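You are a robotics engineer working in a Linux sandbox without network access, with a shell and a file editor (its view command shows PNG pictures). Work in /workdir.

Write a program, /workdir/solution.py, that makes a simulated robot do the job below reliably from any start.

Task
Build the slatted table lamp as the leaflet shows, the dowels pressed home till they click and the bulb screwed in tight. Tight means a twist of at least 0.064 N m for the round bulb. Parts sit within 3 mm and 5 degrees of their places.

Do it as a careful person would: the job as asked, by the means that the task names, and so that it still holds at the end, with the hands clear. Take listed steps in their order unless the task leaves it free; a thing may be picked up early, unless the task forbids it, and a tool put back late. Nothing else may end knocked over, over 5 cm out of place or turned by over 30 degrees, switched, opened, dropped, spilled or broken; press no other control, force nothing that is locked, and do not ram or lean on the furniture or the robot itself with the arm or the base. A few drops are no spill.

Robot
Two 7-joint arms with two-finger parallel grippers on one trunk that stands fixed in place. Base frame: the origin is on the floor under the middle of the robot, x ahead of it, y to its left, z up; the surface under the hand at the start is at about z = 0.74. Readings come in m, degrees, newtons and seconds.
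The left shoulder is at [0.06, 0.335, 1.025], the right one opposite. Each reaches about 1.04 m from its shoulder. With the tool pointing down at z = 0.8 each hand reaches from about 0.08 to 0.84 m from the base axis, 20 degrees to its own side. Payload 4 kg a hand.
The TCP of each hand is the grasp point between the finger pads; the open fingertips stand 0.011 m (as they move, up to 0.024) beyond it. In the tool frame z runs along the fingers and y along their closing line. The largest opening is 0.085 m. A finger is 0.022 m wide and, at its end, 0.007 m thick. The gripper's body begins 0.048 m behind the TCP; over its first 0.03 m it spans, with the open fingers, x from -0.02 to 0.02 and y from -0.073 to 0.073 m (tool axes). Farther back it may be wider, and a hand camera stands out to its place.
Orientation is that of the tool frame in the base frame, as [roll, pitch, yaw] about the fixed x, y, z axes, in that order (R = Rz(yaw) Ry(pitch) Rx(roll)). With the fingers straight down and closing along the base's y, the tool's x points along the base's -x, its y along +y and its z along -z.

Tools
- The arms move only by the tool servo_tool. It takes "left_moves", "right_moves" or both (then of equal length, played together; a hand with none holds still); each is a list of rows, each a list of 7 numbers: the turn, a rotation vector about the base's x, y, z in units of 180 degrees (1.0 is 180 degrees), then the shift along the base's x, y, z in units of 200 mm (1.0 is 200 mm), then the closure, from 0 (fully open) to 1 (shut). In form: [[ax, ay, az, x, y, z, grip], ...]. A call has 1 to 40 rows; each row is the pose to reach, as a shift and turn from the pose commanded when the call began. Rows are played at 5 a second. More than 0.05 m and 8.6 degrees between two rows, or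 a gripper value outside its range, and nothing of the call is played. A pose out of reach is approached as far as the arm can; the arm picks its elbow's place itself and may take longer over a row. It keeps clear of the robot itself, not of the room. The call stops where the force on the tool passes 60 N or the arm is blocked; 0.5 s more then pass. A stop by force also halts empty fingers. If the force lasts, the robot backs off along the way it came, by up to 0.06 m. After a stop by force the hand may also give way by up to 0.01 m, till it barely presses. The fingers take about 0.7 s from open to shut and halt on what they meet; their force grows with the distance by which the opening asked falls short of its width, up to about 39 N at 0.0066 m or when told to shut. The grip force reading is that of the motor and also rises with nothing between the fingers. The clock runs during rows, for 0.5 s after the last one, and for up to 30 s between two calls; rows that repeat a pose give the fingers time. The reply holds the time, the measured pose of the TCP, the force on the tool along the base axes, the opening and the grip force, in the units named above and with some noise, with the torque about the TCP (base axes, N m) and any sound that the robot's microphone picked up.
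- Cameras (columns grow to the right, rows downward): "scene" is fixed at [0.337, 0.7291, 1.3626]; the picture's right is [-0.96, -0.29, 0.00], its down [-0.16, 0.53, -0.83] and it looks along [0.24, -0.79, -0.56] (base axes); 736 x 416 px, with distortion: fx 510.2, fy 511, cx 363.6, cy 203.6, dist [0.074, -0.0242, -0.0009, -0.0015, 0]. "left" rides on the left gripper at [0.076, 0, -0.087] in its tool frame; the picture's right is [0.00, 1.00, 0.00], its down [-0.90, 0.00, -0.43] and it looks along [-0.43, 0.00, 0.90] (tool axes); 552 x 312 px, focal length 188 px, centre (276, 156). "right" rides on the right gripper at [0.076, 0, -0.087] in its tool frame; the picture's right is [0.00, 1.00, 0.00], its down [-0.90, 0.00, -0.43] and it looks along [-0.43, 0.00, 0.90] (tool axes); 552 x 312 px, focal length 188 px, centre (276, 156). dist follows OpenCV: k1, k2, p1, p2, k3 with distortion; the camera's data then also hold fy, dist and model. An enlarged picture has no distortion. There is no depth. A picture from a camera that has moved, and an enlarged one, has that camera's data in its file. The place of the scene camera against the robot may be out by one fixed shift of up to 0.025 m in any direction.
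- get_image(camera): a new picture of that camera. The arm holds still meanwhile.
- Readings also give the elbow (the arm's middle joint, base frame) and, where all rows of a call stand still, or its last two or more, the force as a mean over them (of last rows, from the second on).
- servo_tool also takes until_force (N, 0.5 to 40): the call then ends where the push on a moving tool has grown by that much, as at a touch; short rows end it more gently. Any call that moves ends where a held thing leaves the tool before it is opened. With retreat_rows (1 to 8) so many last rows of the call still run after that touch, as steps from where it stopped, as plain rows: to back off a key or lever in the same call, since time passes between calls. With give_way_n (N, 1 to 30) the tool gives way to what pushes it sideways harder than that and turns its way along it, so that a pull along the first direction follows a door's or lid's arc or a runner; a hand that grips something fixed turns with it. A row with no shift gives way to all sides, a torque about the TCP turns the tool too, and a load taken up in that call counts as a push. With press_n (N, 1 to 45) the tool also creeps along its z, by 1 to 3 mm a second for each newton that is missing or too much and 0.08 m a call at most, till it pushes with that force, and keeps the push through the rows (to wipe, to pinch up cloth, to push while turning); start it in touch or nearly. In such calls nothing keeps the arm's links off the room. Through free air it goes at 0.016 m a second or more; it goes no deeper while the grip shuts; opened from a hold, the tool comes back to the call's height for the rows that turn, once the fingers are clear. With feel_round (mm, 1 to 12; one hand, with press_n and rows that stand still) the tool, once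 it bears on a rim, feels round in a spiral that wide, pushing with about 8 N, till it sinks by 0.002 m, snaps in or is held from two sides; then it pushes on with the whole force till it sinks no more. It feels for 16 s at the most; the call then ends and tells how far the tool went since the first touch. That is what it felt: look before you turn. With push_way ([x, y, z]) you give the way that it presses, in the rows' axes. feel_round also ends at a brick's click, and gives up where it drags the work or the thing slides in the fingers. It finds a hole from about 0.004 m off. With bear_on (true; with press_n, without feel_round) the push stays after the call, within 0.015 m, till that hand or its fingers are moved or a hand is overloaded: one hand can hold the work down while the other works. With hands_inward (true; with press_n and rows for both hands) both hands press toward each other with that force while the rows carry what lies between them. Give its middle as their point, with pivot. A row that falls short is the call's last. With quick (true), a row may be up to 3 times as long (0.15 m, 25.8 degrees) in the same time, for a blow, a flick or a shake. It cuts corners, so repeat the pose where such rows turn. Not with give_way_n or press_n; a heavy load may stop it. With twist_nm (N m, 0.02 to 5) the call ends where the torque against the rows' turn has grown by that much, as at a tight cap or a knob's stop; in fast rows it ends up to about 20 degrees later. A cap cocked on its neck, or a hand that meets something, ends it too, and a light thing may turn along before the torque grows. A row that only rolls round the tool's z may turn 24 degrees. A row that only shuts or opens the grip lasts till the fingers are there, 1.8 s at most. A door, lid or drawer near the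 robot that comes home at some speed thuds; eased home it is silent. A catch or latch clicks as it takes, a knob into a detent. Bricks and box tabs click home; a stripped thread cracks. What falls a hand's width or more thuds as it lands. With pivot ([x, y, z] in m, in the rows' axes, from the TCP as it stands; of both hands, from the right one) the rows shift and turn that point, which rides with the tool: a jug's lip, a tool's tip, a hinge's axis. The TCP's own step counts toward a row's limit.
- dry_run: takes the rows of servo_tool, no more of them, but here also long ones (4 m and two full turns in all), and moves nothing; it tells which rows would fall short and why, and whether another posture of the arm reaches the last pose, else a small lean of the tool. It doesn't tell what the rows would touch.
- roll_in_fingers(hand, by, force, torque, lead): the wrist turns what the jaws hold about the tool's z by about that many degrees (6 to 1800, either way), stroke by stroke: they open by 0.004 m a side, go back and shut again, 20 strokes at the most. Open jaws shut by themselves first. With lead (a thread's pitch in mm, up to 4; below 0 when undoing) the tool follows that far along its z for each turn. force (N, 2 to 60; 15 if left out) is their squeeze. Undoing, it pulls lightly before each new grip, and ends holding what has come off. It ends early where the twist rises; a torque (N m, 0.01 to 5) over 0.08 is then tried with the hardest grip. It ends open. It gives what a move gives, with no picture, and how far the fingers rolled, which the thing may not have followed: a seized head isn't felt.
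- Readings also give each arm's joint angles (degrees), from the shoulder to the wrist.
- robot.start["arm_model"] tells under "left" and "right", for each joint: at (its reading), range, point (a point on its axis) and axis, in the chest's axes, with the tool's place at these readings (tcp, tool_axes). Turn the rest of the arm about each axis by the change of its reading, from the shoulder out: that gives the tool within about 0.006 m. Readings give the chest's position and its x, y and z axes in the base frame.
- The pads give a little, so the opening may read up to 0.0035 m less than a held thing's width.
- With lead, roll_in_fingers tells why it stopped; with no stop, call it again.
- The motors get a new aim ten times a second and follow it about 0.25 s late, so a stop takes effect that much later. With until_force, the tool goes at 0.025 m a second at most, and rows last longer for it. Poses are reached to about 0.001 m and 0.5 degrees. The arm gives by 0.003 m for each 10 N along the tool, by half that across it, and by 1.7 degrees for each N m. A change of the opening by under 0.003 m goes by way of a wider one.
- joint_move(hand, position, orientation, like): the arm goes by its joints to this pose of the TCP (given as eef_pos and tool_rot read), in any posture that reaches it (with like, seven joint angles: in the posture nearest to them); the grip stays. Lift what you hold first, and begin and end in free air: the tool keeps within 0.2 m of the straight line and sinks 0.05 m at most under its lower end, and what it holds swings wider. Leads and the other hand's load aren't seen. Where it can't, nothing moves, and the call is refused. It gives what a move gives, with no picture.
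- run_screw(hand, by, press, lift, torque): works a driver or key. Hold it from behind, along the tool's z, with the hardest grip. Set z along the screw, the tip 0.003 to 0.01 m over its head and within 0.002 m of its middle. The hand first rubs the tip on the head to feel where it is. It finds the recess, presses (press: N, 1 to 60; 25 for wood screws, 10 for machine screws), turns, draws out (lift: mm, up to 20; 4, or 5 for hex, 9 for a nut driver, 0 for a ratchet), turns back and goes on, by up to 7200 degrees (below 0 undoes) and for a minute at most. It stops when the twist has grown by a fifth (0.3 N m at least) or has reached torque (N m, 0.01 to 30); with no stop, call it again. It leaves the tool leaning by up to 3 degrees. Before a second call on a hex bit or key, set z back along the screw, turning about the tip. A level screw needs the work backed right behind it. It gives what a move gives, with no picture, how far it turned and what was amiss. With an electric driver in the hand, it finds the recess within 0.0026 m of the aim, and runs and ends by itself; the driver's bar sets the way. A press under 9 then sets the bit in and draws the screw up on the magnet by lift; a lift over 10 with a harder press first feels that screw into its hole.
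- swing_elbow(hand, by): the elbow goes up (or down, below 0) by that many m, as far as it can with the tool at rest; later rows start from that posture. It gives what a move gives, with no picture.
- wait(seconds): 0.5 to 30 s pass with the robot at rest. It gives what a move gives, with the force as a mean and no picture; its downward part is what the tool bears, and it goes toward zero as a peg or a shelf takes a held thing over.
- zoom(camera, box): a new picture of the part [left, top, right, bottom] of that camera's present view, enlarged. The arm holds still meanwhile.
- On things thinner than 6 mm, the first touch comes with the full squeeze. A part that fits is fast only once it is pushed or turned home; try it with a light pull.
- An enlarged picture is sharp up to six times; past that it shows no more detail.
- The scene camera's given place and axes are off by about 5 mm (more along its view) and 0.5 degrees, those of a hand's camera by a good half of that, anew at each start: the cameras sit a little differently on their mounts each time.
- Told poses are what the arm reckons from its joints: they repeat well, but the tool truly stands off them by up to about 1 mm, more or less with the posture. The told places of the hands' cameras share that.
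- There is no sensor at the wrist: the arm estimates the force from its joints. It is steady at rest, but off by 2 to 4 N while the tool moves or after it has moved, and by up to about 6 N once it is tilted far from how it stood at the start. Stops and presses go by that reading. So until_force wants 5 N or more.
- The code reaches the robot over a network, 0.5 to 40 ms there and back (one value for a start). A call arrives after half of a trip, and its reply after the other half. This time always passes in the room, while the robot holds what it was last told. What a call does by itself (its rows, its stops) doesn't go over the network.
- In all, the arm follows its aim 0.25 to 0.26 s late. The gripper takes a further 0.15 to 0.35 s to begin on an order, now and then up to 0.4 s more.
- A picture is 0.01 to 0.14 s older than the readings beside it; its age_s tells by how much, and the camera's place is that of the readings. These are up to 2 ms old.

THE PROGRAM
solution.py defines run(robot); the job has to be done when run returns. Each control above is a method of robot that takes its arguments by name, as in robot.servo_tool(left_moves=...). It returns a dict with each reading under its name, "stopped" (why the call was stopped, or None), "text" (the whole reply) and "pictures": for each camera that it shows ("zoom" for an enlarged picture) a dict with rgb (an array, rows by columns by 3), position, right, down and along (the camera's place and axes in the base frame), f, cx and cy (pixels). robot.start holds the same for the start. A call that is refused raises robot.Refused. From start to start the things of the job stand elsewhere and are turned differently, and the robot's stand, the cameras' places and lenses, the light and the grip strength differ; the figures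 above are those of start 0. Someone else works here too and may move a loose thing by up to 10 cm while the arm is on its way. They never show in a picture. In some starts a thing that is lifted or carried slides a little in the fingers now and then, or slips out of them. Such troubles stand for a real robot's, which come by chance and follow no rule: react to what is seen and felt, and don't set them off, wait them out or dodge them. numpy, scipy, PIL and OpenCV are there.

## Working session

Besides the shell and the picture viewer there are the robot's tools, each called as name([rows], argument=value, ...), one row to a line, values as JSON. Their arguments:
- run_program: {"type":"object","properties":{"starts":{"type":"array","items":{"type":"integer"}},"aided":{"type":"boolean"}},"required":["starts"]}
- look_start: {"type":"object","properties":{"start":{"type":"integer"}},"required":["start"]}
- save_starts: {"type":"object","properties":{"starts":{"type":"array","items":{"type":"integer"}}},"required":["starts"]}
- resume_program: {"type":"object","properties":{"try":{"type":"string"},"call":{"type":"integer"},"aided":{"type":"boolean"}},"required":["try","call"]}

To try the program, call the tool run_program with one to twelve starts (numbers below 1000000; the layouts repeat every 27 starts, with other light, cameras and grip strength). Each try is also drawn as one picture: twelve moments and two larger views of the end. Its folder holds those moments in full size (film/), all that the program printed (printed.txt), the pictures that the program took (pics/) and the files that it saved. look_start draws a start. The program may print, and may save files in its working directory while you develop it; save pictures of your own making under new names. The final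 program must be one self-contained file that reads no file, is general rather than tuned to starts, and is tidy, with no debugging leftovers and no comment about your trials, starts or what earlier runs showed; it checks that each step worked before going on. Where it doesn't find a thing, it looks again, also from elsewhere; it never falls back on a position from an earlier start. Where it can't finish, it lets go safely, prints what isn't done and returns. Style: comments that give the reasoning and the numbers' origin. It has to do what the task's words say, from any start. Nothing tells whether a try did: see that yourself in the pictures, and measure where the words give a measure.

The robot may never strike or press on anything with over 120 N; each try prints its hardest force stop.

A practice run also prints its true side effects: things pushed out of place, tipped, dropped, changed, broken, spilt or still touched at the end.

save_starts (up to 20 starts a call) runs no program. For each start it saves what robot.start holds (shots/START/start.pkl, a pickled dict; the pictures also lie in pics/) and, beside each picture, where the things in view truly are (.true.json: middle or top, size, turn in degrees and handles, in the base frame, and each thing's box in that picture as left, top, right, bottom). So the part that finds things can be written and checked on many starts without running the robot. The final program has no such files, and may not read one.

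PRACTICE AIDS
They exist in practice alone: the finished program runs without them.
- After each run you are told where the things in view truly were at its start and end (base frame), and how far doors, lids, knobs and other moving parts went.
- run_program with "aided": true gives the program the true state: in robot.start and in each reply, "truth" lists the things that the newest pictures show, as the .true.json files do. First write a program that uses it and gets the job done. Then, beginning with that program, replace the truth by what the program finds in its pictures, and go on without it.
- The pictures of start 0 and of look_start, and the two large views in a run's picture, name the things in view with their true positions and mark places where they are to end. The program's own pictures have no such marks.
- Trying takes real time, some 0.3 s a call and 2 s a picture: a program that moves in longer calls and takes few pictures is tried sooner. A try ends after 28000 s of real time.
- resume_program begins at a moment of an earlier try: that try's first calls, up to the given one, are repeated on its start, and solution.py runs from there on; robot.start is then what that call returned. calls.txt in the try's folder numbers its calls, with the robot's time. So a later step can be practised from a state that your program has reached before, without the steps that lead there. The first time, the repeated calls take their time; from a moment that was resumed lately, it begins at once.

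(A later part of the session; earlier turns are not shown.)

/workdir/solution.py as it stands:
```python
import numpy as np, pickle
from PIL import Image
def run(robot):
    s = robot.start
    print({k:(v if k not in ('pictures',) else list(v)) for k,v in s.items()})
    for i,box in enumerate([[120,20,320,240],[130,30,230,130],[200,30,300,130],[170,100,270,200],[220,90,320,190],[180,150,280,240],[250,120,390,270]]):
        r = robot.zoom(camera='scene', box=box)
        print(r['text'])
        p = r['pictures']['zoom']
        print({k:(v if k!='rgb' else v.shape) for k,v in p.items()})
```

View /workdir/runs/002_start0/pics/001_zoom.png

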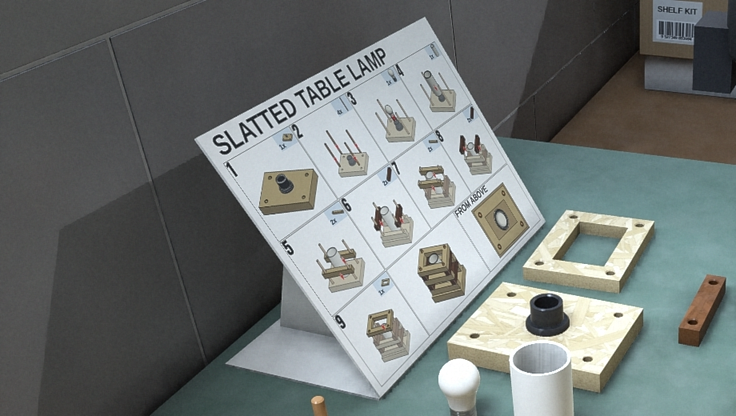

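View /workdir/runs/002_start0/pics/003_zoom.png

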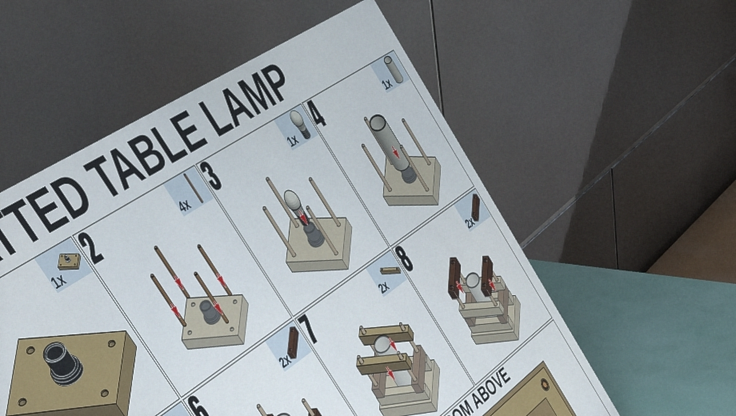

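View /workdir/runs/002_start0/pics/004_zoom.png

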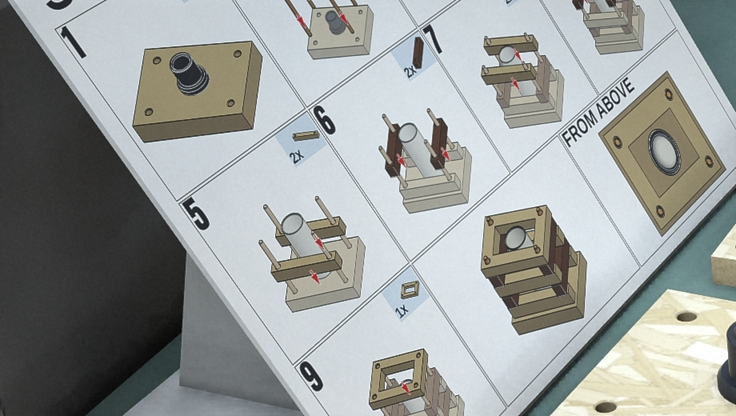

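View /workdir/runs/002_start0/pics/007_zoom.png

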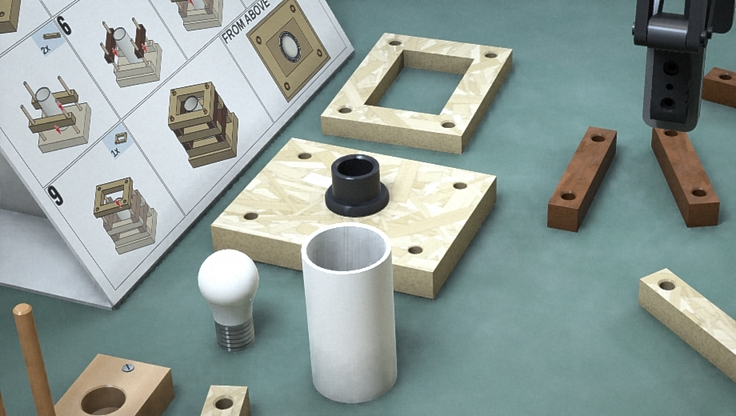

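View /workdir/runs/002_start0/film.png

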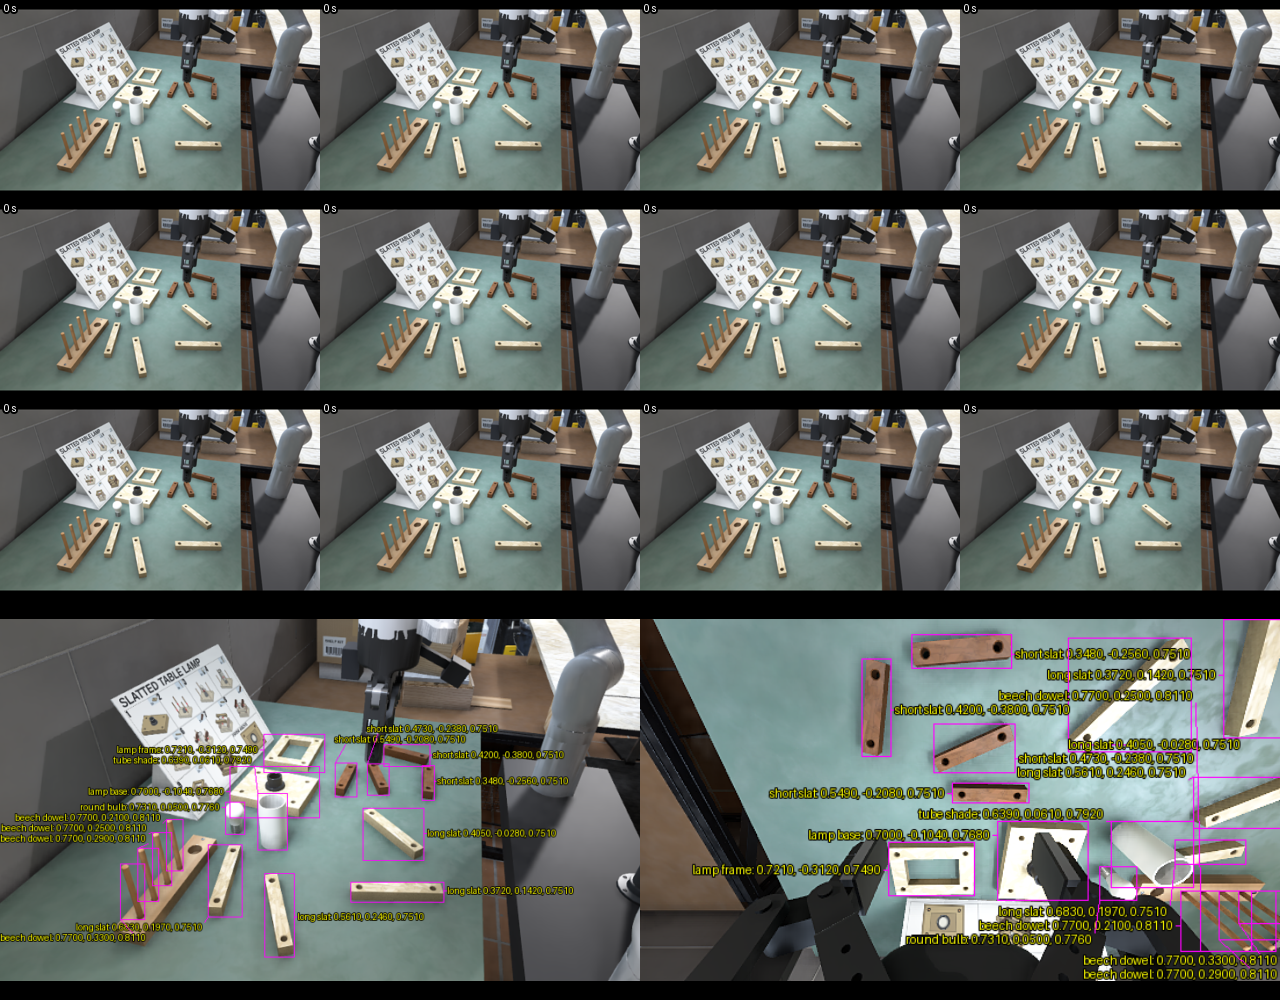

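```bash
cd /workdir; cat > /tmp/m.py <<'EOF'
import pickle, numpy as np, json
from PIL import Image
ims=[]
for s in range(14):
    d=pickle.load(open(f'shots/{s}/start.pkl','rb'))
    ims.append(d['pictures']['scene']['rgb'])
    p=d['pictures']
    print(s, d['left_eef_pos'], d['right_eef_pos'], d['chest position'], p['scene']['position'], p['scene']['f'], p['scene']['rgb'].shape, p['left']['f'], p['right']['f'], p['left']['rgb'].shape, list(p['left'].keys()))
    t=json.load(open(f'shots/{s}/pics/000_scene.true.json'))['things']
    for x in t: print('    ',x['name'],x['centre'],x['size'],x['yaw'],x['tilt'])
for k in range(0,14,6):
    sub=ims[k:k+6]
    while len(sub)<6: sub.append(np.zeros_like(ims[0]))
    Image.fromarray(np.vstack([np.hstack(sub[i:i+2]) for i in (0,2,4)])).save(f'/tmp/m{k}.png')
EOF
python3 /tmp/m.py
```

```text
0 [0.4177, 0.191, 1.0751] [0.4786, -0.2578, 0.9975] [-0.0002, 0.0, 1.0247] [0.337  0.7291 1.3626] 510.2 (416, 736, 3) 187.7 187.7 (312, 552, 3) ['position', 'right', 'down', 'along', 'f', 'cx', 'cy', 'age_s', 'rgb']
     lamp base [0.7, -0.104, 0.768] [0.176, 0.136, 0.056] 177.0 0
     tube shade [0.639, 0.061, 0.792] [0.056, 0.056, 0.104] 121.0 0
     long slat [0.372, 0.142, 0.751] [0.164, 0.024, 0.022] -164.0 0
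     long slat [0.561, 0.246, 0.751] [0.164, 0.024, 0.022] -60.0 0
     short slat [0.348, -0.256, 0.751] [0.124, 0.024, 0.022] 94.0 0
     short slat [0.549, -0.208, 0.751] [0.124, 0.024, 0.022] -91.0 0
     long slat [0.405, -0.028, 0.751] [0.164, 0.024, 0.022] -40.0 0
     long slat [0.683, 0.197, 0.751] [0.164, 0.024, 0.022] 103.0 0
     short slat [0.473, -0.238, 0.751] [0.124, 0.024, 0.022] 114.0 0
     short slat [0.42, -0.38, 0.751] [0.124, 0.024, 0.022] 166.0 0
     lamp frame [0.721, -0.312, 0.749] [0.164, 0.124, 0.018] 91.0 0
     beech dowel [0.77, 0.33, 0.811] [0.01, 0.01, 0.13] 180.0 0
     beech dowel [0.77, 0.29, 0.811] [0.01, 0.01, 0.13] 180.0 0
     beech dowel [0.77, 0.25, 0.811] [0.01, 0.01, 0.13] 180.0 0
     beech dowel [0.77, 0.21, 0.811] [0.01, 0.01, 0.13] 180.0 0
     round bulb [0.731, 0.05, 0.776] [0.04, 0.04, 0.072] -82.0 0
1 [0.5188, 0.3531, 0.9871] [0.5086, -0.1923, 1.0105] [0.0, -0.0002, 1.0248] [ 0.2011 -0.8205  1.4004] 388.3 (416, 736, 3) 187.7 187.7 (312, 552, 3) ['position', 'right', 'down', 'along', 'f', 'cx', 'cy', 'age_s', 'rgb']
     lamp base [0.573, -0.072, 0.768] [0.176, 0.136, 0.056] -6.0 0
     tube shade [0.766, -0.157, 0.792] [0.056, 0.056, 0.104] -164.0 0
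     long slat [0.577, 0.037, 0.751] [0.164, 0.024, 0.022] -3.0 0
     long slat [0.585, 0.177, 0.751] [0.164, 0.024, 0.022] -93.0 0
     short slat [0.362, -0.222, 0.751] [0.124, 0.024, 0.022] 93.0 0
     short slat [0.515, -0.355, 0.751] [0.124, 0.024, 0.022] -30.0 0
     long slat [0.67, 0.179, 0.751] [0.164, 0.024, 0.022] -90.0 0
     long slat [0.332, 0.118, 0.751] [0.164, 0.024, 0.022] -123.0 0
     short slat [0.537, -0.534, 0.751] [0.124, 0.024, 0.022] 28.0 0
     short slat [0.498, -0.204, 0.751] [0.124, 0.024, 0.022] -6.0 0
     lamp frame [0.733, -0.451, 0.749] [0.164, 0.124, 0.018] -97.0 0
     beech dowel [0.77, 0.23, 0.811] [0.01, 0.01, 0.13] -180.0 0
     beech dowel [0.77, 0.19, 0.811] [0.01, 0.01, 0.13] -180.0 0
     beech dowel [0.77, 0.15, 0.811] [0.01, 0.01, 0.13] -180.0 0
     beech dowel [0.77, 0.11, 0.811] [0.01, 0.01, 0.13] -180.0 0
     round bulb [0.741, 0.284, 0.776] [0.04, 0.04, 0.072] 172.0 0
2 [0.451, 0.3043, 1.0296] [0.4408, -0.1323, 1.0513] [-0.0, 0.0, 1.0247] [0.3803 0.7831 1.4413] 386.3 (416, 736, 3) 187.7 187.7 (312, 552, 3) ['position', 'right', 'down', 'along', 'f', 'cx', 'cy', 'age_s', 'rgb']
     lamp base [0.45, 0.009, 0.768] [0.176, 0.136, 0.056] 79.0 0
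     tube shade [0.556, 0.2, 0.792] [0.056, 0.056, 0.104] 75.0 0
     long slat [0.405, 0.378, 0.751] [0.164, 0.024, 0.022] 98.0 0
     long slat [0.532, 0.37, 0.751] [0.164, 0.024, 0.022] -105.0 0
     short slat [0.555, -0.161, 0.751] [0.124, 0.024, 0.022] -5.0 0
     short slat [0.626, -0.008, 0.751] [0.124, 0.024, 0.022] 2.0 0
     long slat [0.618, 0.298, 0.751] [0.164, 0.024, 0.022] -91.0 0
     long slat [0.687, 0.362, 0.751] [0.164, 0.024, 0.022] -83.0 0
     short slat [0.397, -0.186, 0.751] [0.124, 0.024, 0.022] 67.0 0
     short slat [0.726, -0.363, 0.751] [0.124, 0.024, 0.022] -80.0 0
     lamp frame [0.742, -0.159, 0.749] [0.164, 0.124, 0.018] -97.0 0
     beech dowel [0.77, 0.43, 0.811] [0.01, 0.01, 0.13] 180.0 0
     beech dowel [0.77, 0.39, 0.811] [0.01, 0.01, 0.13] 180.0 0
     beech dowel [0.77, 0.35, 0.811] [0.01, 0.01, 0.13] 180.0 0
     beech dowel [0.77, 0.31, 0.811] [0.01, 0.01, 0.13] 180.0 0
     round bulb [0.68, 0.062, 0.776] [0.04, 0.04, 0.072] 29.0 0
3 [0.4734, 0.3422, 1.0537] [0.5171, -0.1661, 0.9909] [-0.0, -0.0001, 1.0249] [0.0039 1.0192 2.1431] 561.4 (416, 736, 3) 187.7 187.7 (312, 552, 3) ['position', 'right', 'down', 'along', 'f', 'cx', 'cy', 'age_s', 'rgb']
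     lamp base [0.6, 0.05, 0.768] [0.176, 0.136, 0.056] -90.0 0
     tube shade [0.398, 0.027, 0.792] [0.056, 0.056, 0.104] 18.0 0
     long slat [0.395, 0.167, 0.751] [0.164, 0.024, 0.022] 79.0 0
     long slat [0.491, 0.363, 0.751] [0.164, 0.024, 0.022] 22.0 0
     short slat [0.744, 0.093, 0.751] [0.124, 0.024, 0.022] -160.0 0
     short slat [0.48, -0.142, 0.751] [0.124, 0.024, 0.022] 167.0 0
     long slat [0.608, 0.261, 0.751] [0.164, 0.024, 0.022] -86.0 0
     long slat [0.708, 0.335, 0.751] [0.164, 0.024, 0.022] 92.0 0
     short slat [0.526, -0.246, 0.751] [0.124, 0.024, 0.022] -7.0 0
     short slat [0.647, -0.381, 0.751] [0.124, 0.024, 0.022] -91.0 0
     lamp frame [0.7, -0.135, 0.749] [0.164, 0.124, 0.018] 1.0 0
     beech dowel [0.77, 0.43, 0.811] [0.01, 0.01, 0.13] 180.0 0
     beech dowel [0.77, 0.39, 0.811] [0.01, 0.01, 0.13] 180.0 0
     beech dowel [0.77, 0.35, 0.811] [0.01, 0.01, 0.13] 180.0 0
     beech dowel [0.77, 0.31, 0.811] [0.01, 0.01, 0.13] 180.0 0
     round bulb [0.478, 0.047, 0.776] [0.04, 0.04, 0.072] -121.0 0
4 [0.4604, 0.2903, 1.0873] [0.5183, -0.1646, 1.0322] [-0.0001, 0.0, 1.0248] [ 0.2198 -0.9845  1.7105] 561.4 (416, 736, 3) 187.7 187.7 (312, 552, 3) ['position', 'right', 'down', 'along', 'f', 'cx', 'cy', 'age_s', 'rgb']
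     lamp base [0.621, -0.061, 0.768] [0.176, 0.136, 0.056] -79.0 0
     tube shade [0.431, -0.074, 0.792] [0.056, 0.056, 0.104] -152.0 0
     long slat [0.654, 0.103, 0.751] [0.164, 0.024, 0.022] -2.0 0
     long slat [0.412, 0.092, 0.751] [0.164, 0.024, 0.022] 66.0 0
     short slat [0.791, 0.021, 0.751] [0.124, 0.024, 0.022] -96.0 0
     short slat [0.768, -0.156, 0.751] [0.124, 0.024, 0.022] 54.0 0
     long slat [0.633, 0.22, 0.751] [0.164, 0.024, 0.022] 98.0 0
     long slat [0.695, 0.301, 0.751] [0.164, 0.024, 0.022] -87.0 0
     short slat [0.334, -0.221, 0.751] [0.124, 0.024, 0.022] -118.0 0
     short slat [0.552, -0.32, 0.751] [0.124, 0.024, 0.022] 80.0 0
     lamp frame [0.818, -0.387, 0.749] [0.164, 0.124, 0.018] 162.0 0
     beech dowel [0.77, 0.33, 0.811] [0.01, 0.01, 0.13] 180.0 0
     beech dowel [0.77, 0.29, 0.811] [0.01, 0.01, 0.13] 180.0 0
     beech dowel [0.77, 0.25, 0.811] [0.01, 0.01, 0.13] 180.0 0
     beech dowel [0.77, 0.21, 0.811] [0.01, 0.01, 0.13] 180.0 0
     round bulb [0.512, 0.28, 0.776] [0.04, 0.04, 0.072] 44.0 0
5 [0.4791, 0.2579, 1.0597] [0.5022, -0.2073, 1.0065] [0.0001, -0.0001, 1.0249] [ 0.3257 -0.8503  1.4807] 384.4 (416, 736, 3) 187.7 187.7 (312, 552, 3) ['position', 'right', 'down', 'along', 'f', 'cx', 'cy', 'age_s', 'rgb']
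     lamp base [0.648, -0.108, 0.768] [0.176, 0.136, 0.056] 48.0 0
     tube shade [0.43, 0.046, 0.792] [0.056, 0.056, 0.104] -66.0 0
     long slat [0.692, 0.106, 0.751] [0.164, 0.024, 0.022] -55.0 0
     long slat [0.531, 0.271, 0.751] [0.164, 0.024, 0.022] -97.0 0
     short slat [0.444, -0.135, 0.751] [0.124, 0.024, 0.022] -110.0 0
     short slat [0.504, -0.275, 0.751] [0.124, 0.024, 0.022] 91.0 0
     long slat [0.333, 0.165, 0.751] [0.164, 0.024, 0.022] -109.0 0
     long slat [0.831, 0.309, 0.751] [0.164, 0.024, 0.022] 107.0 0
     short slat [0.423, -0.463, 0.751] [0.124, 0.024, 0.022] 101.0 0
     short slat [0.601, -0.407, 0.751] [0.124, 0.024, 0.022] 85.0 0
     lamp frame [0.765, -0.45, 0.749] [0.164, 0.124, 0.018] 175.0 0
     beech dowel [0.77, 0.28, 0.811] [0.01, 0.01, 0.13] 180.0 0
     beech dowel [0.77, 0.24, 0.811] [0.01, 0.01, 0.13] 180.0 0
     beech dowel [0.77, 0.2, 0.811] [0.01, 0.01, 0.13] 180.0 0
     beech dowel [0.77, 0.16, 0.811] [0.01, 0.01, 0.13] 180.0 0
     round bulb [0.604, 0.246, 0.776] [0.04, 0.04, 0.072] 14.0 0
6 [0.4419, 0.1263, 1.06] [0.4604, -0.2885, 1.0774] [-0.0, 0.0, 1.0247] [0.2909 0.5226 1.5434] 549.2 (416, 736, 3) 187.7 187.7 (312, 552, 3) ['position', 'right', 'down', 'along', 'f', 'cx', 'cy', 'age_s', 'rgb']
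     lamp base [0.6, -0.1, 0.768] [0.176, 0.136, 0.056] -90.0 0
     tube shade [0.734, -0.09, 0.792] [0.056, 0.056, 0.104] 124.0 0
     long slat [0.476, 0.195, 0.751] [0.164, 0.024, 0.022] -60.0 0
     long slat [0.695, 0.099, 0.751] [0.164, 0.024, 0.022] 88.0 0
     short slat [0.401, -0.181, 0.751] [0.124, 0.024, 0.022] 154.0 0
     short slat [0.695, -0.345, 0.751] [0.124, 0.024, 0.022] -7.0 0
     long slat [0.422, -0.044, 0.751] [0.164, 0.024, 0.022] -74.0 0
     long slat [0.66, 0.281, 0.751] [0.164, 0.024, 0.022] -103.0 0
     short slat [0.415, -0.307, 0.751] [0.124, 0.024, 0.022] -108.0 0
     short slat [0.605, -0.526, 0.751] [0.124, 0.024, 0.022] 152.0 0
     lamp frame [0.873, -0.419, 0.749] [0.164, 0.124, 0.018] -52.0 0
     beech dowel [0.77, 0.28, 0.811] [0.01, 0.01, 0.13] 180.0 0
     beech dowel [0.77, 0.24, 0.811] [0.01, 0.01, 0.13] 180.0 0
     beech dowel [0.77, 0.2, 0.811] [0.01, 0.01, 0.13] 180.0 0
     beech dowel [0.77, 0.16, 0.811] [0.01, 0.01, 0.13] 180.0 0
     round bulb [0.594, 0.079, 0.776] [0.04, 0.04, 0.072] -141.0 0
7 [0.4699, 0.2738, 1.0211] [0.4868, -0.2416, 0.9985] [-0.0, -0.0, 1.0246] [-0.1311  0.9056  2.0983] 561.4 (416, 736, 3) 187.7 187.7 (312, 552, 3) ['position', 'right', 'down', 'along', 'f', 'cx', 'cy', 'age_s', 'rgb']
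     lamp base [0.526, -0.106, 0.768] [0.176, 0.136, 0.056] 26.0 0
     tube shade [0.587, 0.06, 0.792] [0.056, 0.056, 0.104] 87.0 0
     long slat [0.455, 0.081, 0.751] [0.164, 0.024, 0.022] 132.0 0
     long slat [0.559, 0.237, 0.751] [0.164, 0.024, 0.022] -85.0 0
     short slat [0.646, -0.309, 0.751] [0.124, 0.024, 0.022] -78.0 0
     short slat [0.586, -0.461, 0.751] [0.124, 0.024, 0.022] -96.0 0
     long slat [0.665, 0.24, 0.751] [0.164, 0.024, 0.022] -87.0 0
     long slat [0.726, -0.043, 0.751] [0.164, 0.024, 0.022] -105.0 0
     short slat [0.744, -0.206, 0.751] [0.124, 0.024, 0.022] 90.0 0
     short slat [0.436, -0.475, 0.751] [0.124, 0.024, 0.022] -153.0 0
     lamp frame [0.766, -0.431, 0.749] [0.164, 0.124, 0.018] -90.0 0
     beech dowel [0.77, 0.28, 0.811] [0.01, 0.01, 0.13] -180.0 0
     beech dowel [0.77, 0.24, 0.811] [0.01, 0.01, 0.13] -180.0 0
     beech dowel [0.77, 0.2, 0.811] [0.01, 0.01, 0.13] -180.0 0
     beech dowel [0.77, 0.16, 0.811] [0.01, 0.01, 0.13] -180.0 0
     round bulb [0.692, 0.092, 0.776] [0.04, 0.04, 0.072] -68.0 0
8 [0.4985, 0.2154, 1.0191] [0.4202, -0.1865, 1.0886] [-0.0, -0.0, 1.0248] [ 0.336  -0.7168  1.6584] 367.2 (416, 736, 3) 187.7 187.7 (312, 552, 3) ['position', 'right', 'down', 'along', 'f', 'cx', 'cy', 'age_s', 'rgb']
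     lamp base [0.623, -0.073, 0.768] [0.176, 0.136, 0.056] 86.0 0
     tube shade [0.419, 0.016, 0.792] [0.056, 0.056, 0.104] -31.0 0
     long slat [0.775, 0.358, 0.751] [0.164, 0.024, 0.022] -178.0 0
     long slat [0.62, 0.224, 0.751] [0.164, 0.024, 0.022] -87.0 0
     short slat [0.525, -0.239, 0.751] [0.124, 0.024, 0.022] 161.0 0
     short slat [0.434, -0.06, 0.751] [0.124, 0.024, 0.022] 6.0 0
     long slat [0.446, 0.11, 0.751] [0.164, 0.024, 0.022] -172.0 0
     long slat [0.709, 0.204, 0.751] [0.164, 0.024, 0.022] -75.0 0
     short slat [0.405, -0.35, 0.751] [0.124, 0.024, 0.022] -175.0 0
     short slat [0.552, -0.51, 0.751] [0.124, 0.024, 0.022] 64.0 0
     lamp frame [0.783, -0.451, 0.749] [0.164, 0.124, 0.018] 10.0 0
     beech dowel [0.77, 0.28, 0.811] [0.01, 0.01, 0.13] 180.0 0
     beech dowel [0.77, 0.24, 0.811] [0.01, 0.01, 0.13] 180.0 0
     beech dowel [0.77, 0.2, 0.811] [0.01, 0.01, 0.13] 180.0 0
     beech dowel [0.77, 0.16, 0.811] [0.01, 0.01, 0.13] 180.0 0
     round bulb [0.768, -0.201, 0.776] [0.04, 0.04, 0.072] -143.0 0
9 [0.5594, 0.4167, 1.0027] [0.4526, -0.0818, 1.0628] [-0.0001, -0.0, 1.0249] [-0.0292 -0.9067  1.7423] 507.4 (416, 736, 3) 187.7 187.7 (312, 552, 3) ['position', 'right', 'down', 'along', 'f', 'cx', 'cy', 'age_s', 'rgb']
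     lamp base [0.64, -0.019, 0.768] [0.176, 0.136, 0.056] -175.0 0
     tube shade [0.421, 0.014, 0.792] [0.056, 0.056, 0.104] -75.0 0
     long slat [0.446, 0.204, 0.751] [0.164, 0.024, 0.022] 76.0 0
     long slat [0.549, 0.272, 0.751] [0.164, 0.024, 0.022] -123.0 0
     short slat [0.573, -0.188, 0.751] [0.124, 0.024, 0.022] -8.0 0
     short slat [0.34, -0.118, 0.751] [0.124, 0.024, 0.022] -94.0 0
     long slat [0.684, 0.303, 0.751] [0.164, 0.024, 0.022] -113.0 0
     long slat [0.771, -0.033, 0.751] [0.164, 0.024, 0.022] -94.0 0
     short slat [0.497, -0.507, 0.751] [0.124, 0.024, 0.022] 82.0 0
     short slat [0.507, -0.328, 0.751] [0.124, 0.024, 0.022] -124.0 0
     lamp frame [0.72, -0.238, 0.749] [0.164, 0.124, 0.018] 93.0 0
     beech dowel [0.77, 0.33, 0.811] [0.01, 0.01, 0.13] 180.0 0
     beech dowel [0.77, 0.29, 0.811] [0.01, 0.01, 0.13] 180.0 0
     beech dowel [0.77, 0.25, 0.811] [0.01, 0.01, 0.13] 180.0 0
     beech dowel [0.77, 0.21, 0.811] [0.01, 0.01, 0.13] 180.0 0
     round bulb [0.612, 0.134, 0.776] [0.04, 0.04, 0.072] -3.0 0
10 [0.4894, 0.2363, 1.0096] [0.4491, -0.0992, 1.0637] [-0.0001, 0.0, 1.0248] [ 0.2206 -0.6211  1.4743] 377.0 (416, 736, 3) 187.7 187.7 (312, 552, 3) ['position', 'right', 'down', 'along', 'f', 'cx', 'cy', 'age_s', 'rgb']
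     lamp base [0.712, 0.026, 0.768] [0.176, 0.136, 0.056] 2.0 0
     tube shade [0.47, 0.17, 0.792] [0.056, 0.056, 0.104] -98.0 0
     long slat [0.41, 0.32, 0.751] [0.164, 0.024, 0.022] -79.0 0
     long slat [0.558, 0.225, 0.751] [0.164, 0.024, 0.022] -72.0 0
     short slat [0.505, -0.144, 0.751] [0.124, 0.024, 0.022] -82.0 0
     short slat [0.419, 0.04, 0.751] [0.124, 0.024, 0.022] -89.0 0
     long slat [0.653, 0.231, 0.751] [0.164, 0.024, 0.022] -94.0 0
     long slat [0.72, 0.268, 0.751] [0.164, 0.024, 0.022] 88.0 0
     short slat [0.54, -0.395, 0.751] [0.124, 0.024, 0.022] -158.0 0
     short slat [0.62, -0.103, 0.751] [0.124, 0.024, 0.022] -169.0 0
     lamp frame [0.729, -0.324, 0.749] [0.164, 0.124, 0.018] -109.0 0
     beech dowel [0.77, 0.33, 0.811] [0.01, 0.01, 0.13] 180.0 0
     beech dowel [0.77, 0.29, 0.811] [0.01, 0.01, 0.13] 180.0 0
     beech dowel [0.77, 0.25, 0.811] [0.01, 0.01, 0.13] 180.0 0
     beech dowel [0.77, 0.21, 0.811] [0.01, 0.01, 0.13] 180.0 0
     round bulb [0.686, -0.184, 0.776] [0.04, 0.04, 0.072] 92.0 0
11 [0.4383, 0.6164, 1.034] [0.4755, -0.2636, 1.0224] [-0.0002, -0.0001, 1.025] [0.1798 0.8681 1.462 ] 543.0 (416, 736, 3) 187.7 187.7 (312, 552, 3) ['position', 'right', 'down', 'along', 'f', 'cx', 'cy', 'age_s', 'rgb']
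     lamp base [0.513, -0.177, 0.768] [0.176, 0.136, 0.056] 86.0 0
     tube shade [0.71, -0.125, 0.792] [0.056, 0.056, 0.104] -14.0 0
     long slat [0.639, 0.076, 0.751] [0.164, 0.024, 0.022] -83.0 0
     long slat [0.45, -0.015, 0.751] [0.164, 0.024, 0.022] -176.0 0
     short slat [0.722, -0.215, 0.751] [0.124, 0.024, 0.022] -161.0 0
     short slat [0.538, -0.604, 0.751] [0.124, 0.024, 0.022] -10.0 0
     long slat [0.368, 0.13, 0.751] [0.164, 0.024, 0.022] 142.0 0
     long slat [0.717, 0.138, 0.751] [0.164, 0.024, 0.022] -96.0 0
     short slat [0.544, -0.51, 0.751] [0.124, 0.024, 0.022] -22.0 0
     short slat [0.367, -0.233, 0.751] [0.124, 0.024, 0.022] -117.0 0
     lamp frame [0.735, -0.44, 0.749] [0.164, 0.124, 0.018] -92.0 0
     beech dowel [0.77, 0.23, 0.811] [0.01, 0.01, 0.13] 180.0 0
     beech dowel [0.77, 0.19, 0.811] [0.01, 0.01, 0.13] 180.0 0
     beech dowel [0.77, 0.15, 0.811] [0.01, 0.01, 0.13] 180.0 0
     beech dowel [0.77, 0.11, 0.811] [0.01, 0.01, 0.13] 180.0 0
     round bulb [0.628, -0.115, 0.776] [0.04, 0.04, 0.072] -163.0 0
12 [0.4892, 0.2361, 0.9895] [0.4434, -0.1224, 1.0925] [0.0, 0.0002, 1.0246] [ 0.0572 -0.9515  1.5787] 561.4 (416, 736, 3) 187.7 187.7 (312, 552, 3) ['position', 'right', 'down', 'along', 'f', 'cx', 'cy', 'age_s', 'rgb']
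     lamp base [0.598, 0.06, 0.768] [0.176, 0.136, 0.056] 5.0 0
     tube shade [0.417, 0.1, 0.792] [0.056, 0.056, 0.104] 100.0 0
     long slat [0.521, 0.282, 0.751] [0.164, 0.024, 0.022] -87.0 0
     long slat [0.611, 0.275, 0.751] [0.164, 0.024, 0.022] 116.0 0
     short slat [0.466, -0.155, 0.751] [0.124, 0.024, 0.022] 30.0 0
     short slat [0.608, -0.172, 0.751] [0.124, 0.024, 0.022] 166.0 0
     long slat [0.41, 0.224, 0.751] [0.164, 0.024, 0.022] 52.0 0
     long slat [0.709, 0.313, 0.751] [0.164, 0.024, 0.022] -77.0 0
     short slat [0.44, -0.321, 0.751] [0.124, 0.024, 0.022] 39.0 0
     short slat [0.585, -0.346, 0.751] [0.124, 0.024, 0.022] -142.0 0
     lamp frame [0.784, -0.383, 0.749] [0.164, 0.124, 0.018] 18.0 0
     beech dowel [0.77, 0.33, 0.811] [0.01, 0.01, 0.13] 180.0 0
     beech dowel [0.77, 0.29, 0.811] [0.01, 0.01, 0.13] 180.0 0
     beech dowel [0.77, 0.25, 0.811] [0.01, 0.01, 0.13] 180.0 0
     beech dowel [0.77, 0.21, 0.811] [0.01, 0.01, 0.13] 180.0 0
     round bulb [0.768, 0.064, 0.776] [0.04, 0.04, 0.072] -19.0 0
13 [0.4385, 0.3217, 1.0883] [0.4556, -0.0622, 0.9939] [0.0003, 0.0002, 1.025] [ 0.2904 -0.6271  1.5915] 435.4 (416, 736, 3) 187.7 187.7 (312, 552, 3) ['position', 'right', 'down', 'along', 'f', 'cx', 'cy', 'age_s', 'rgb']
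     lamp base [0.448, -0.051, 0.768] [0.176, 0.136, 0.056] -13.0 0
     tube shade [0.616, 0.108, 0.792] [0.056, 0.056, 0.104] -36.0 0
     long slat [0.645, 0.252, 0.751] [0.164, 0.024, 0.022] -85.0 0
     long slat [0.482, 0.376, 0.751] [0.164, 0.024, 0.022] 154.0 0
     short slat [0.5, -0.241, 0.751] [0.124, 0.024, 0.022] 52.0 0
     short slat [0.753, -0.383, 0.751] [0.124, 0.024, 0.022] 106.0 0
     long slat [0.463, 0.201, 0.751] [0.164, 0.024, 0.022] 108.0 0
     long slat [0.708, -0.012, 0.751] [0.164, 0.024, 0.022] -105.0 0
     short slat [0.629, -0.38, 0.751] [0.124, 0.024, 0.022] -2.0 0
     short slat [0.622, -0.12, 0.751] [0.124, 0.024, 0.022] 104.0 0
     lamp frame [0.737, -0.21, 0.749] [0.164, 0.124, 0.018] 84.0 0
     beech dowel [0.77, 0.33, 0.811] [0.01, 0.01, 0.13] -180.0 0
     beech dowel [0.77, 0.29, 0.811] [0.01, 0.01, 0.13] -180.0 0
     beech dowel [0.77, 0.25, 0.811] [0.01, 0.01, 0.13] -180.0 0
     beech dowel [0.77, 0.21, 0.811] [0.01, 0.01, 0.13] -180.0 0
     round bulb [0.616, 0.39, 0.776] [0.04, 0.04, 0.072] 122.0 0
```

View /tmp/m0.png

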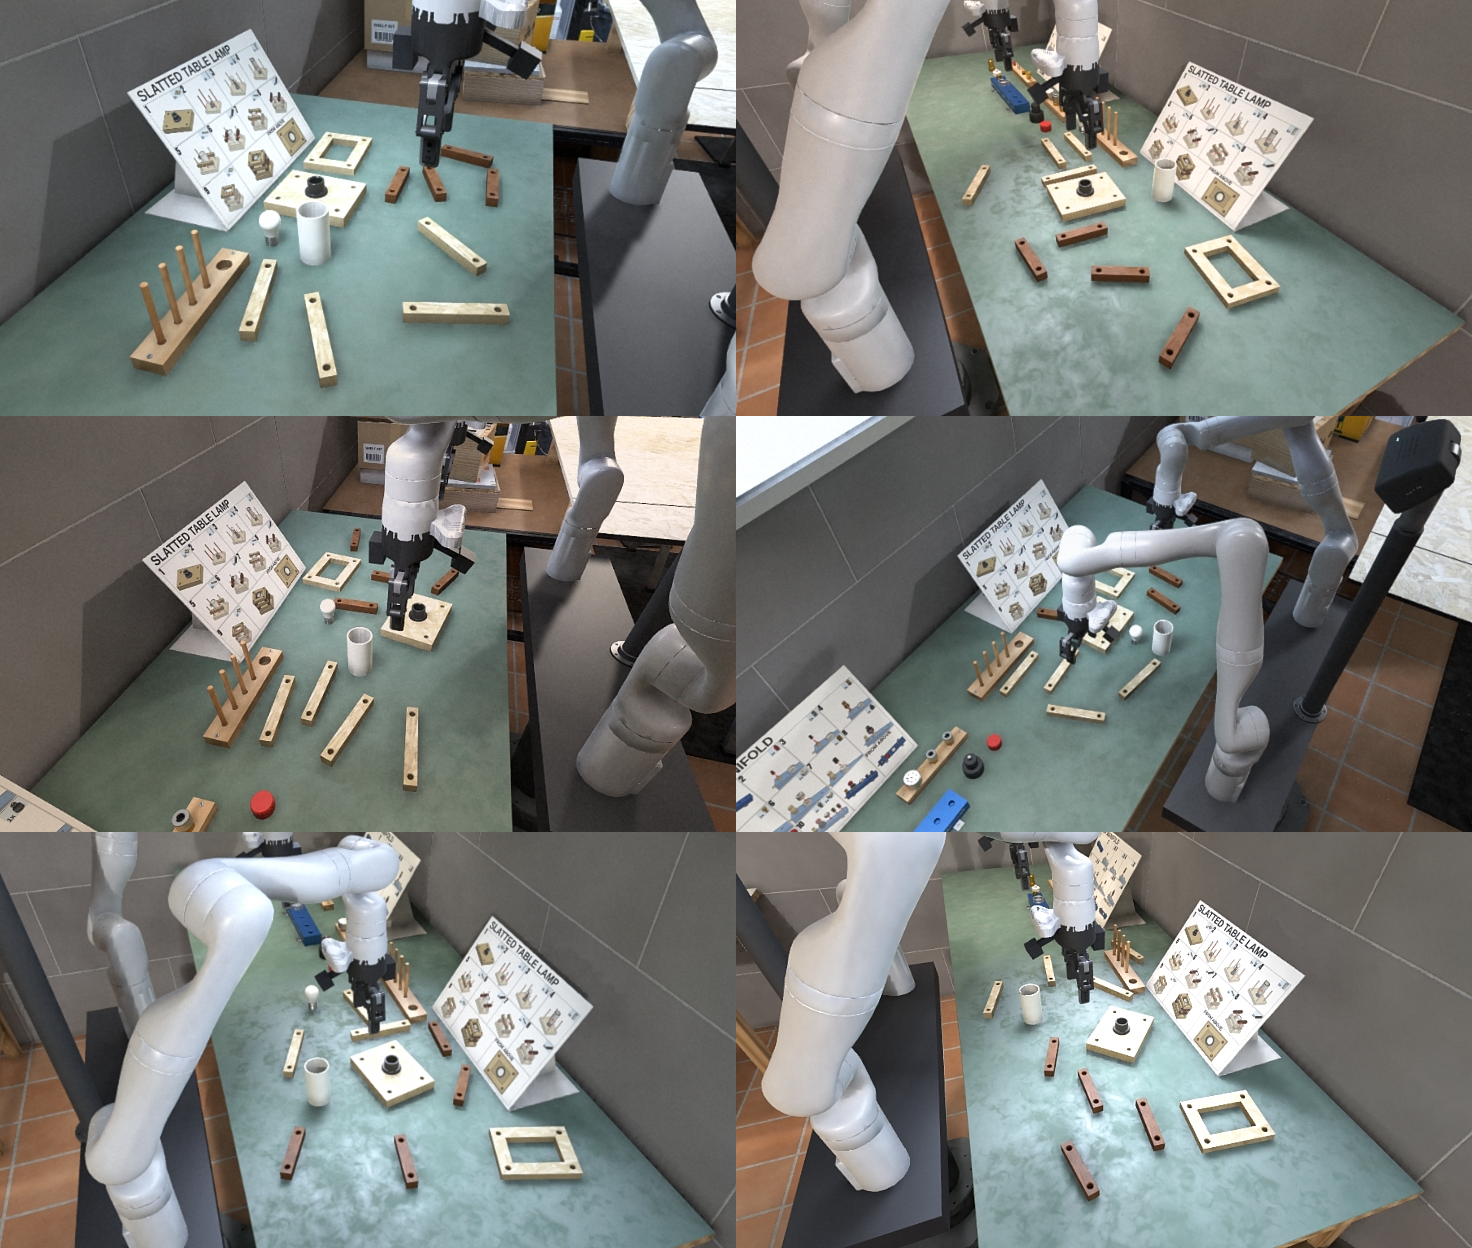

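View /tmp/m6.png

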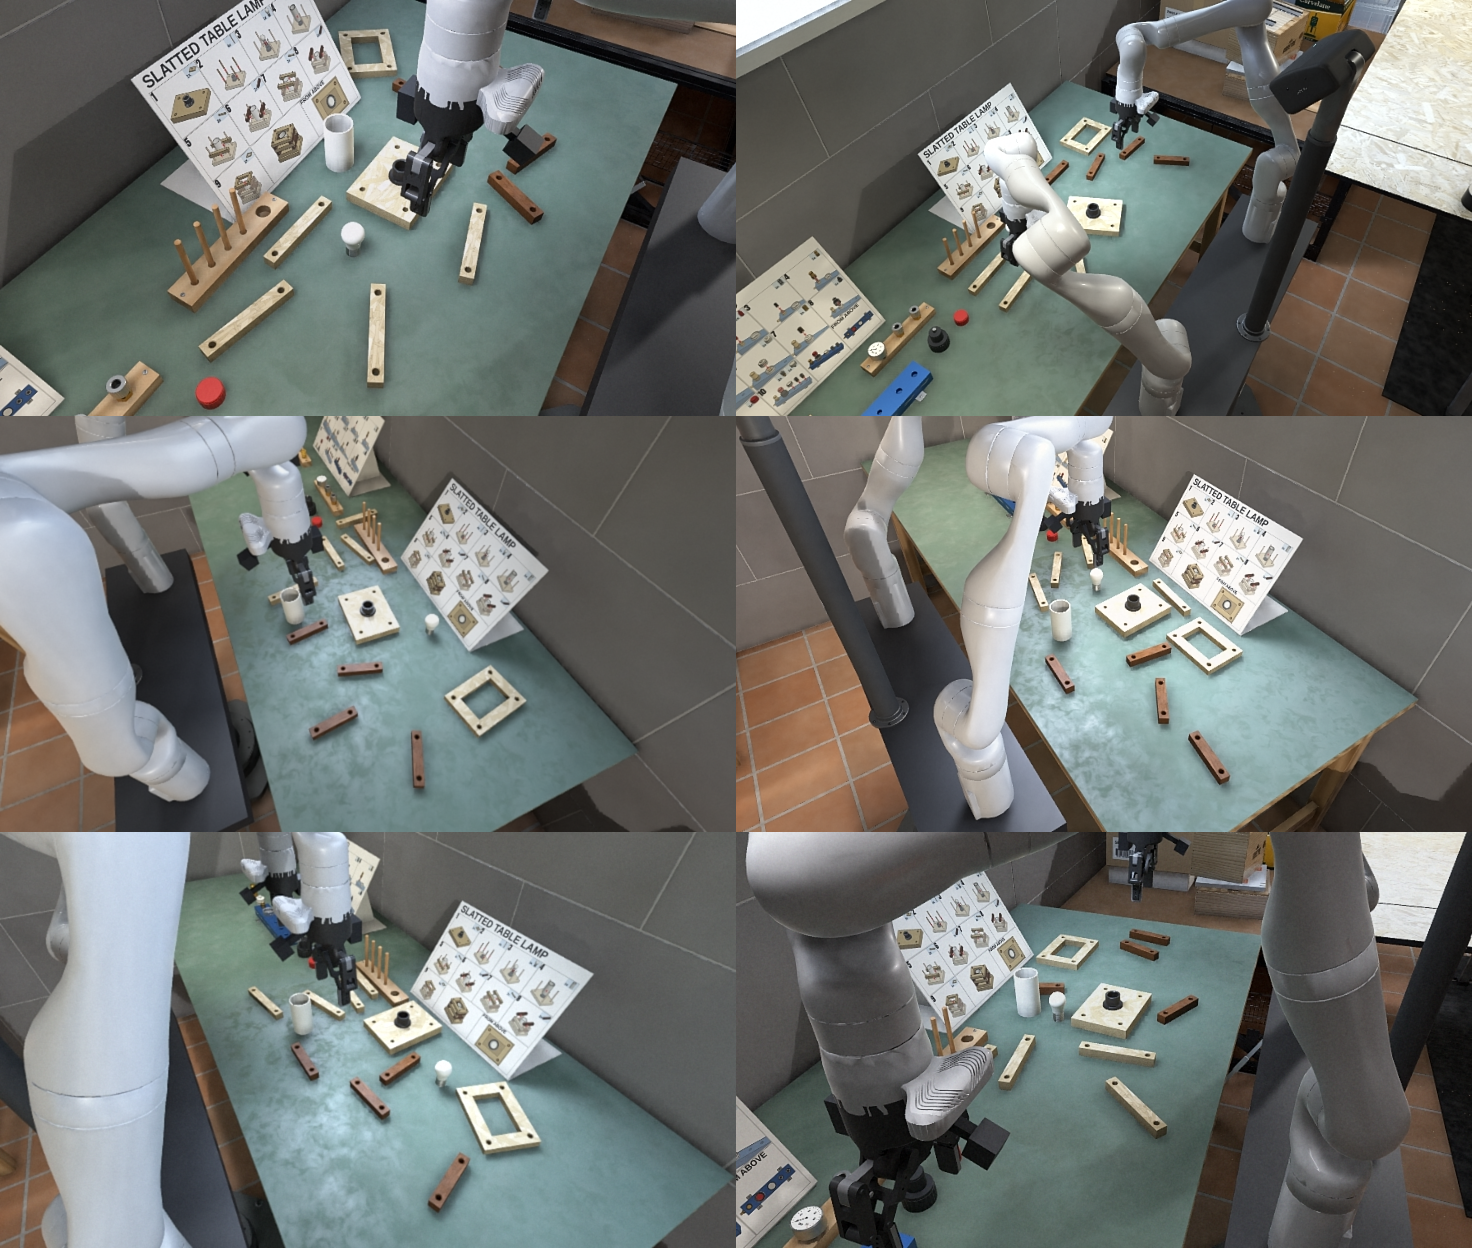

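```bash
mkdir -p /workdir/dev; cd /workdir; cat > dev/lib0.py <<'EOF'
import numpy as np, pickle, time
from scipy.spatial.transform import Rotation as Rot
def Rof(rpy): return Rot.from_euler('xyz', rpy, degrees=True).as_matrix()
def down(yaw, lean=0.0):
    # yaw: direction of tool x in base; lean about tool y
    return Rot.from_euler('z', yaw, degrees=True).as_matrix() @ np.diag([1.,-1,-1]) @ Rot.from_euler('y', lean, degrees=True).as_matrix()
class B:
    def __init__(s, robot):
        s.r=robot; s.last=robot.start; s.grip={'left':0.,'right':0.}; s.n=0
    def pose(s,h): return np.array(s.last[h+'_eef_pos']), Rof(s.last[h+'_tool_rot'])
    def call(s,name,**k):
        r=getattr(s.r,name)(**k)
        if 'left_eef_pos' in r: s.last=r
        return r
    def move(s,h,p=None,R=None,grip=None,step=0.04,rv=None,hold=0,say=True,**k):
        p0,R0=s.pose(h)
        d=np.zeros(3) if p is None else np.array(p)-p0
        if rv is None: rv=np.zeros(3) if R is None else Rot.from_matrix(R@R0.T).as_rotvec()
        if grip is not None: s.grip[h]=grip
        n=int(max(1,np.ceil(np.linalg.norm(d)/step),np.ceil(np.degrees(np.linalg.norm(rv))/8)))
        rows=[[*(rv*i/n/np.pi),*(d*i/n/0.2),s.grip[h]] for i in range(1,n+1)]
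        rows+= [rows[-1]]*hold
        r=s.call('servo_tool',**{h+'_moves':[[float(x) for x in q] for q in rows]},**k)
        if say: s.say(h,r)
        return r
    def say(s,h,r):
        extra=[l for l in r['text'].split('\n') if not l.startswith(('left_','right_','chest','t:'))]
        print('t',r['t'],h,r[h+'_eef_pos'],r[h+'_tool_rot'],'F',r[h+'_contact_force'],'T',r[h+'_ft_torque'],'w',r[h+'_grip_width'],r[h+'_grasp_force'],'J',r[h+'_joint angles'],r['stopped'],extra, list(r.get('pictures',{})))
    def zoom_at(s,h,P,size):
        p,R=s.pose(h)
        c=p+R@[0.076,0,-0.087]; q=R.T@(np.array(P)-c)
        x,y,z=q[1],q@[-0.9026,0,-0.4305],q@[-0.4305,0,0.9026]
        u,v=276+187.7*x/z,156+187.7*y/z
        w=187.7*size/z/2; hh=w*312/552
        box=[u-w,v-hh,u+w,v+hh]
        r=s.call('zoom',camera=h,box=[float(b) for b in box]); print('zoom',np.round(box),r['text'], r['pictures']['zoom']['rgb'].shape)
        return r['pictures']['zoom']
EOF
cat dev/lib0.py > solution.py; cat >> solution.py <<'EOF'
def run(robot):
    b=B(robot)
    t=time.time()
    r=b.move('left',[0.45,0.2,0.95]); print(r['text']); print(r.keys())
    b.move('left',[0.372+0.03,0.142,0.82],down(180+16))
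    b.call('get_image',camera='left')
    h=np.array([0.372-0.07*np.cos(np.radians(16)),0.142-0.07*np.sin(np.radians(16)),0.762])
    b.zoom_at('left',h,0.06)
    b.move('left',[0.45,0.3,1.0])
    b.move('right',[0.66,-0.104,0.95])
    b.move('right',[0.68,-0.104,0.85])
    b.call('get_image',camera='right')
    b.zoom_at('right',[0.7,-0.104,0.766],0.3)
    b.zoom_at('right',[0.7,-0.104,0.786],0.1)
    b.zoom_at('right',[0.63,-0.104-0.046,0.766],0.07)
    b.zoom_at('right',[0.632,-0.104+0.054,0.766],0.07)
    b.move('right',[0.72,-0.312,0.86])
    b.zoom_at('right',[0.72,-0.312,0.758],0.3)
    b.zoom_at('right',[0.67,-0.312-0.07,0.758],0.07)
    b.move('right',[0.6,-0.312,1.0])
    b.move('right',[0.6,-0.1,0.95],down(90))
    b.call('get_image',camera='right')
    b.move('right',[0.55,-0.3,1.0],down(90))
    b.move('left',[0.6,0.2,0.95],down(180))
    b.zoom_at('left',[0.731,0.05,0.776],0.2)
    b.zoom_at('left',[0.77,0.27,0.82],0.3)
    b.zoom_at('left',[0.77,0.25,0.876],0.08)
    b.zoom_at('left',[0.639,0.061,0.8],0.25)
    print(time.time()-t)
EOF
```

```text
(no output)
```

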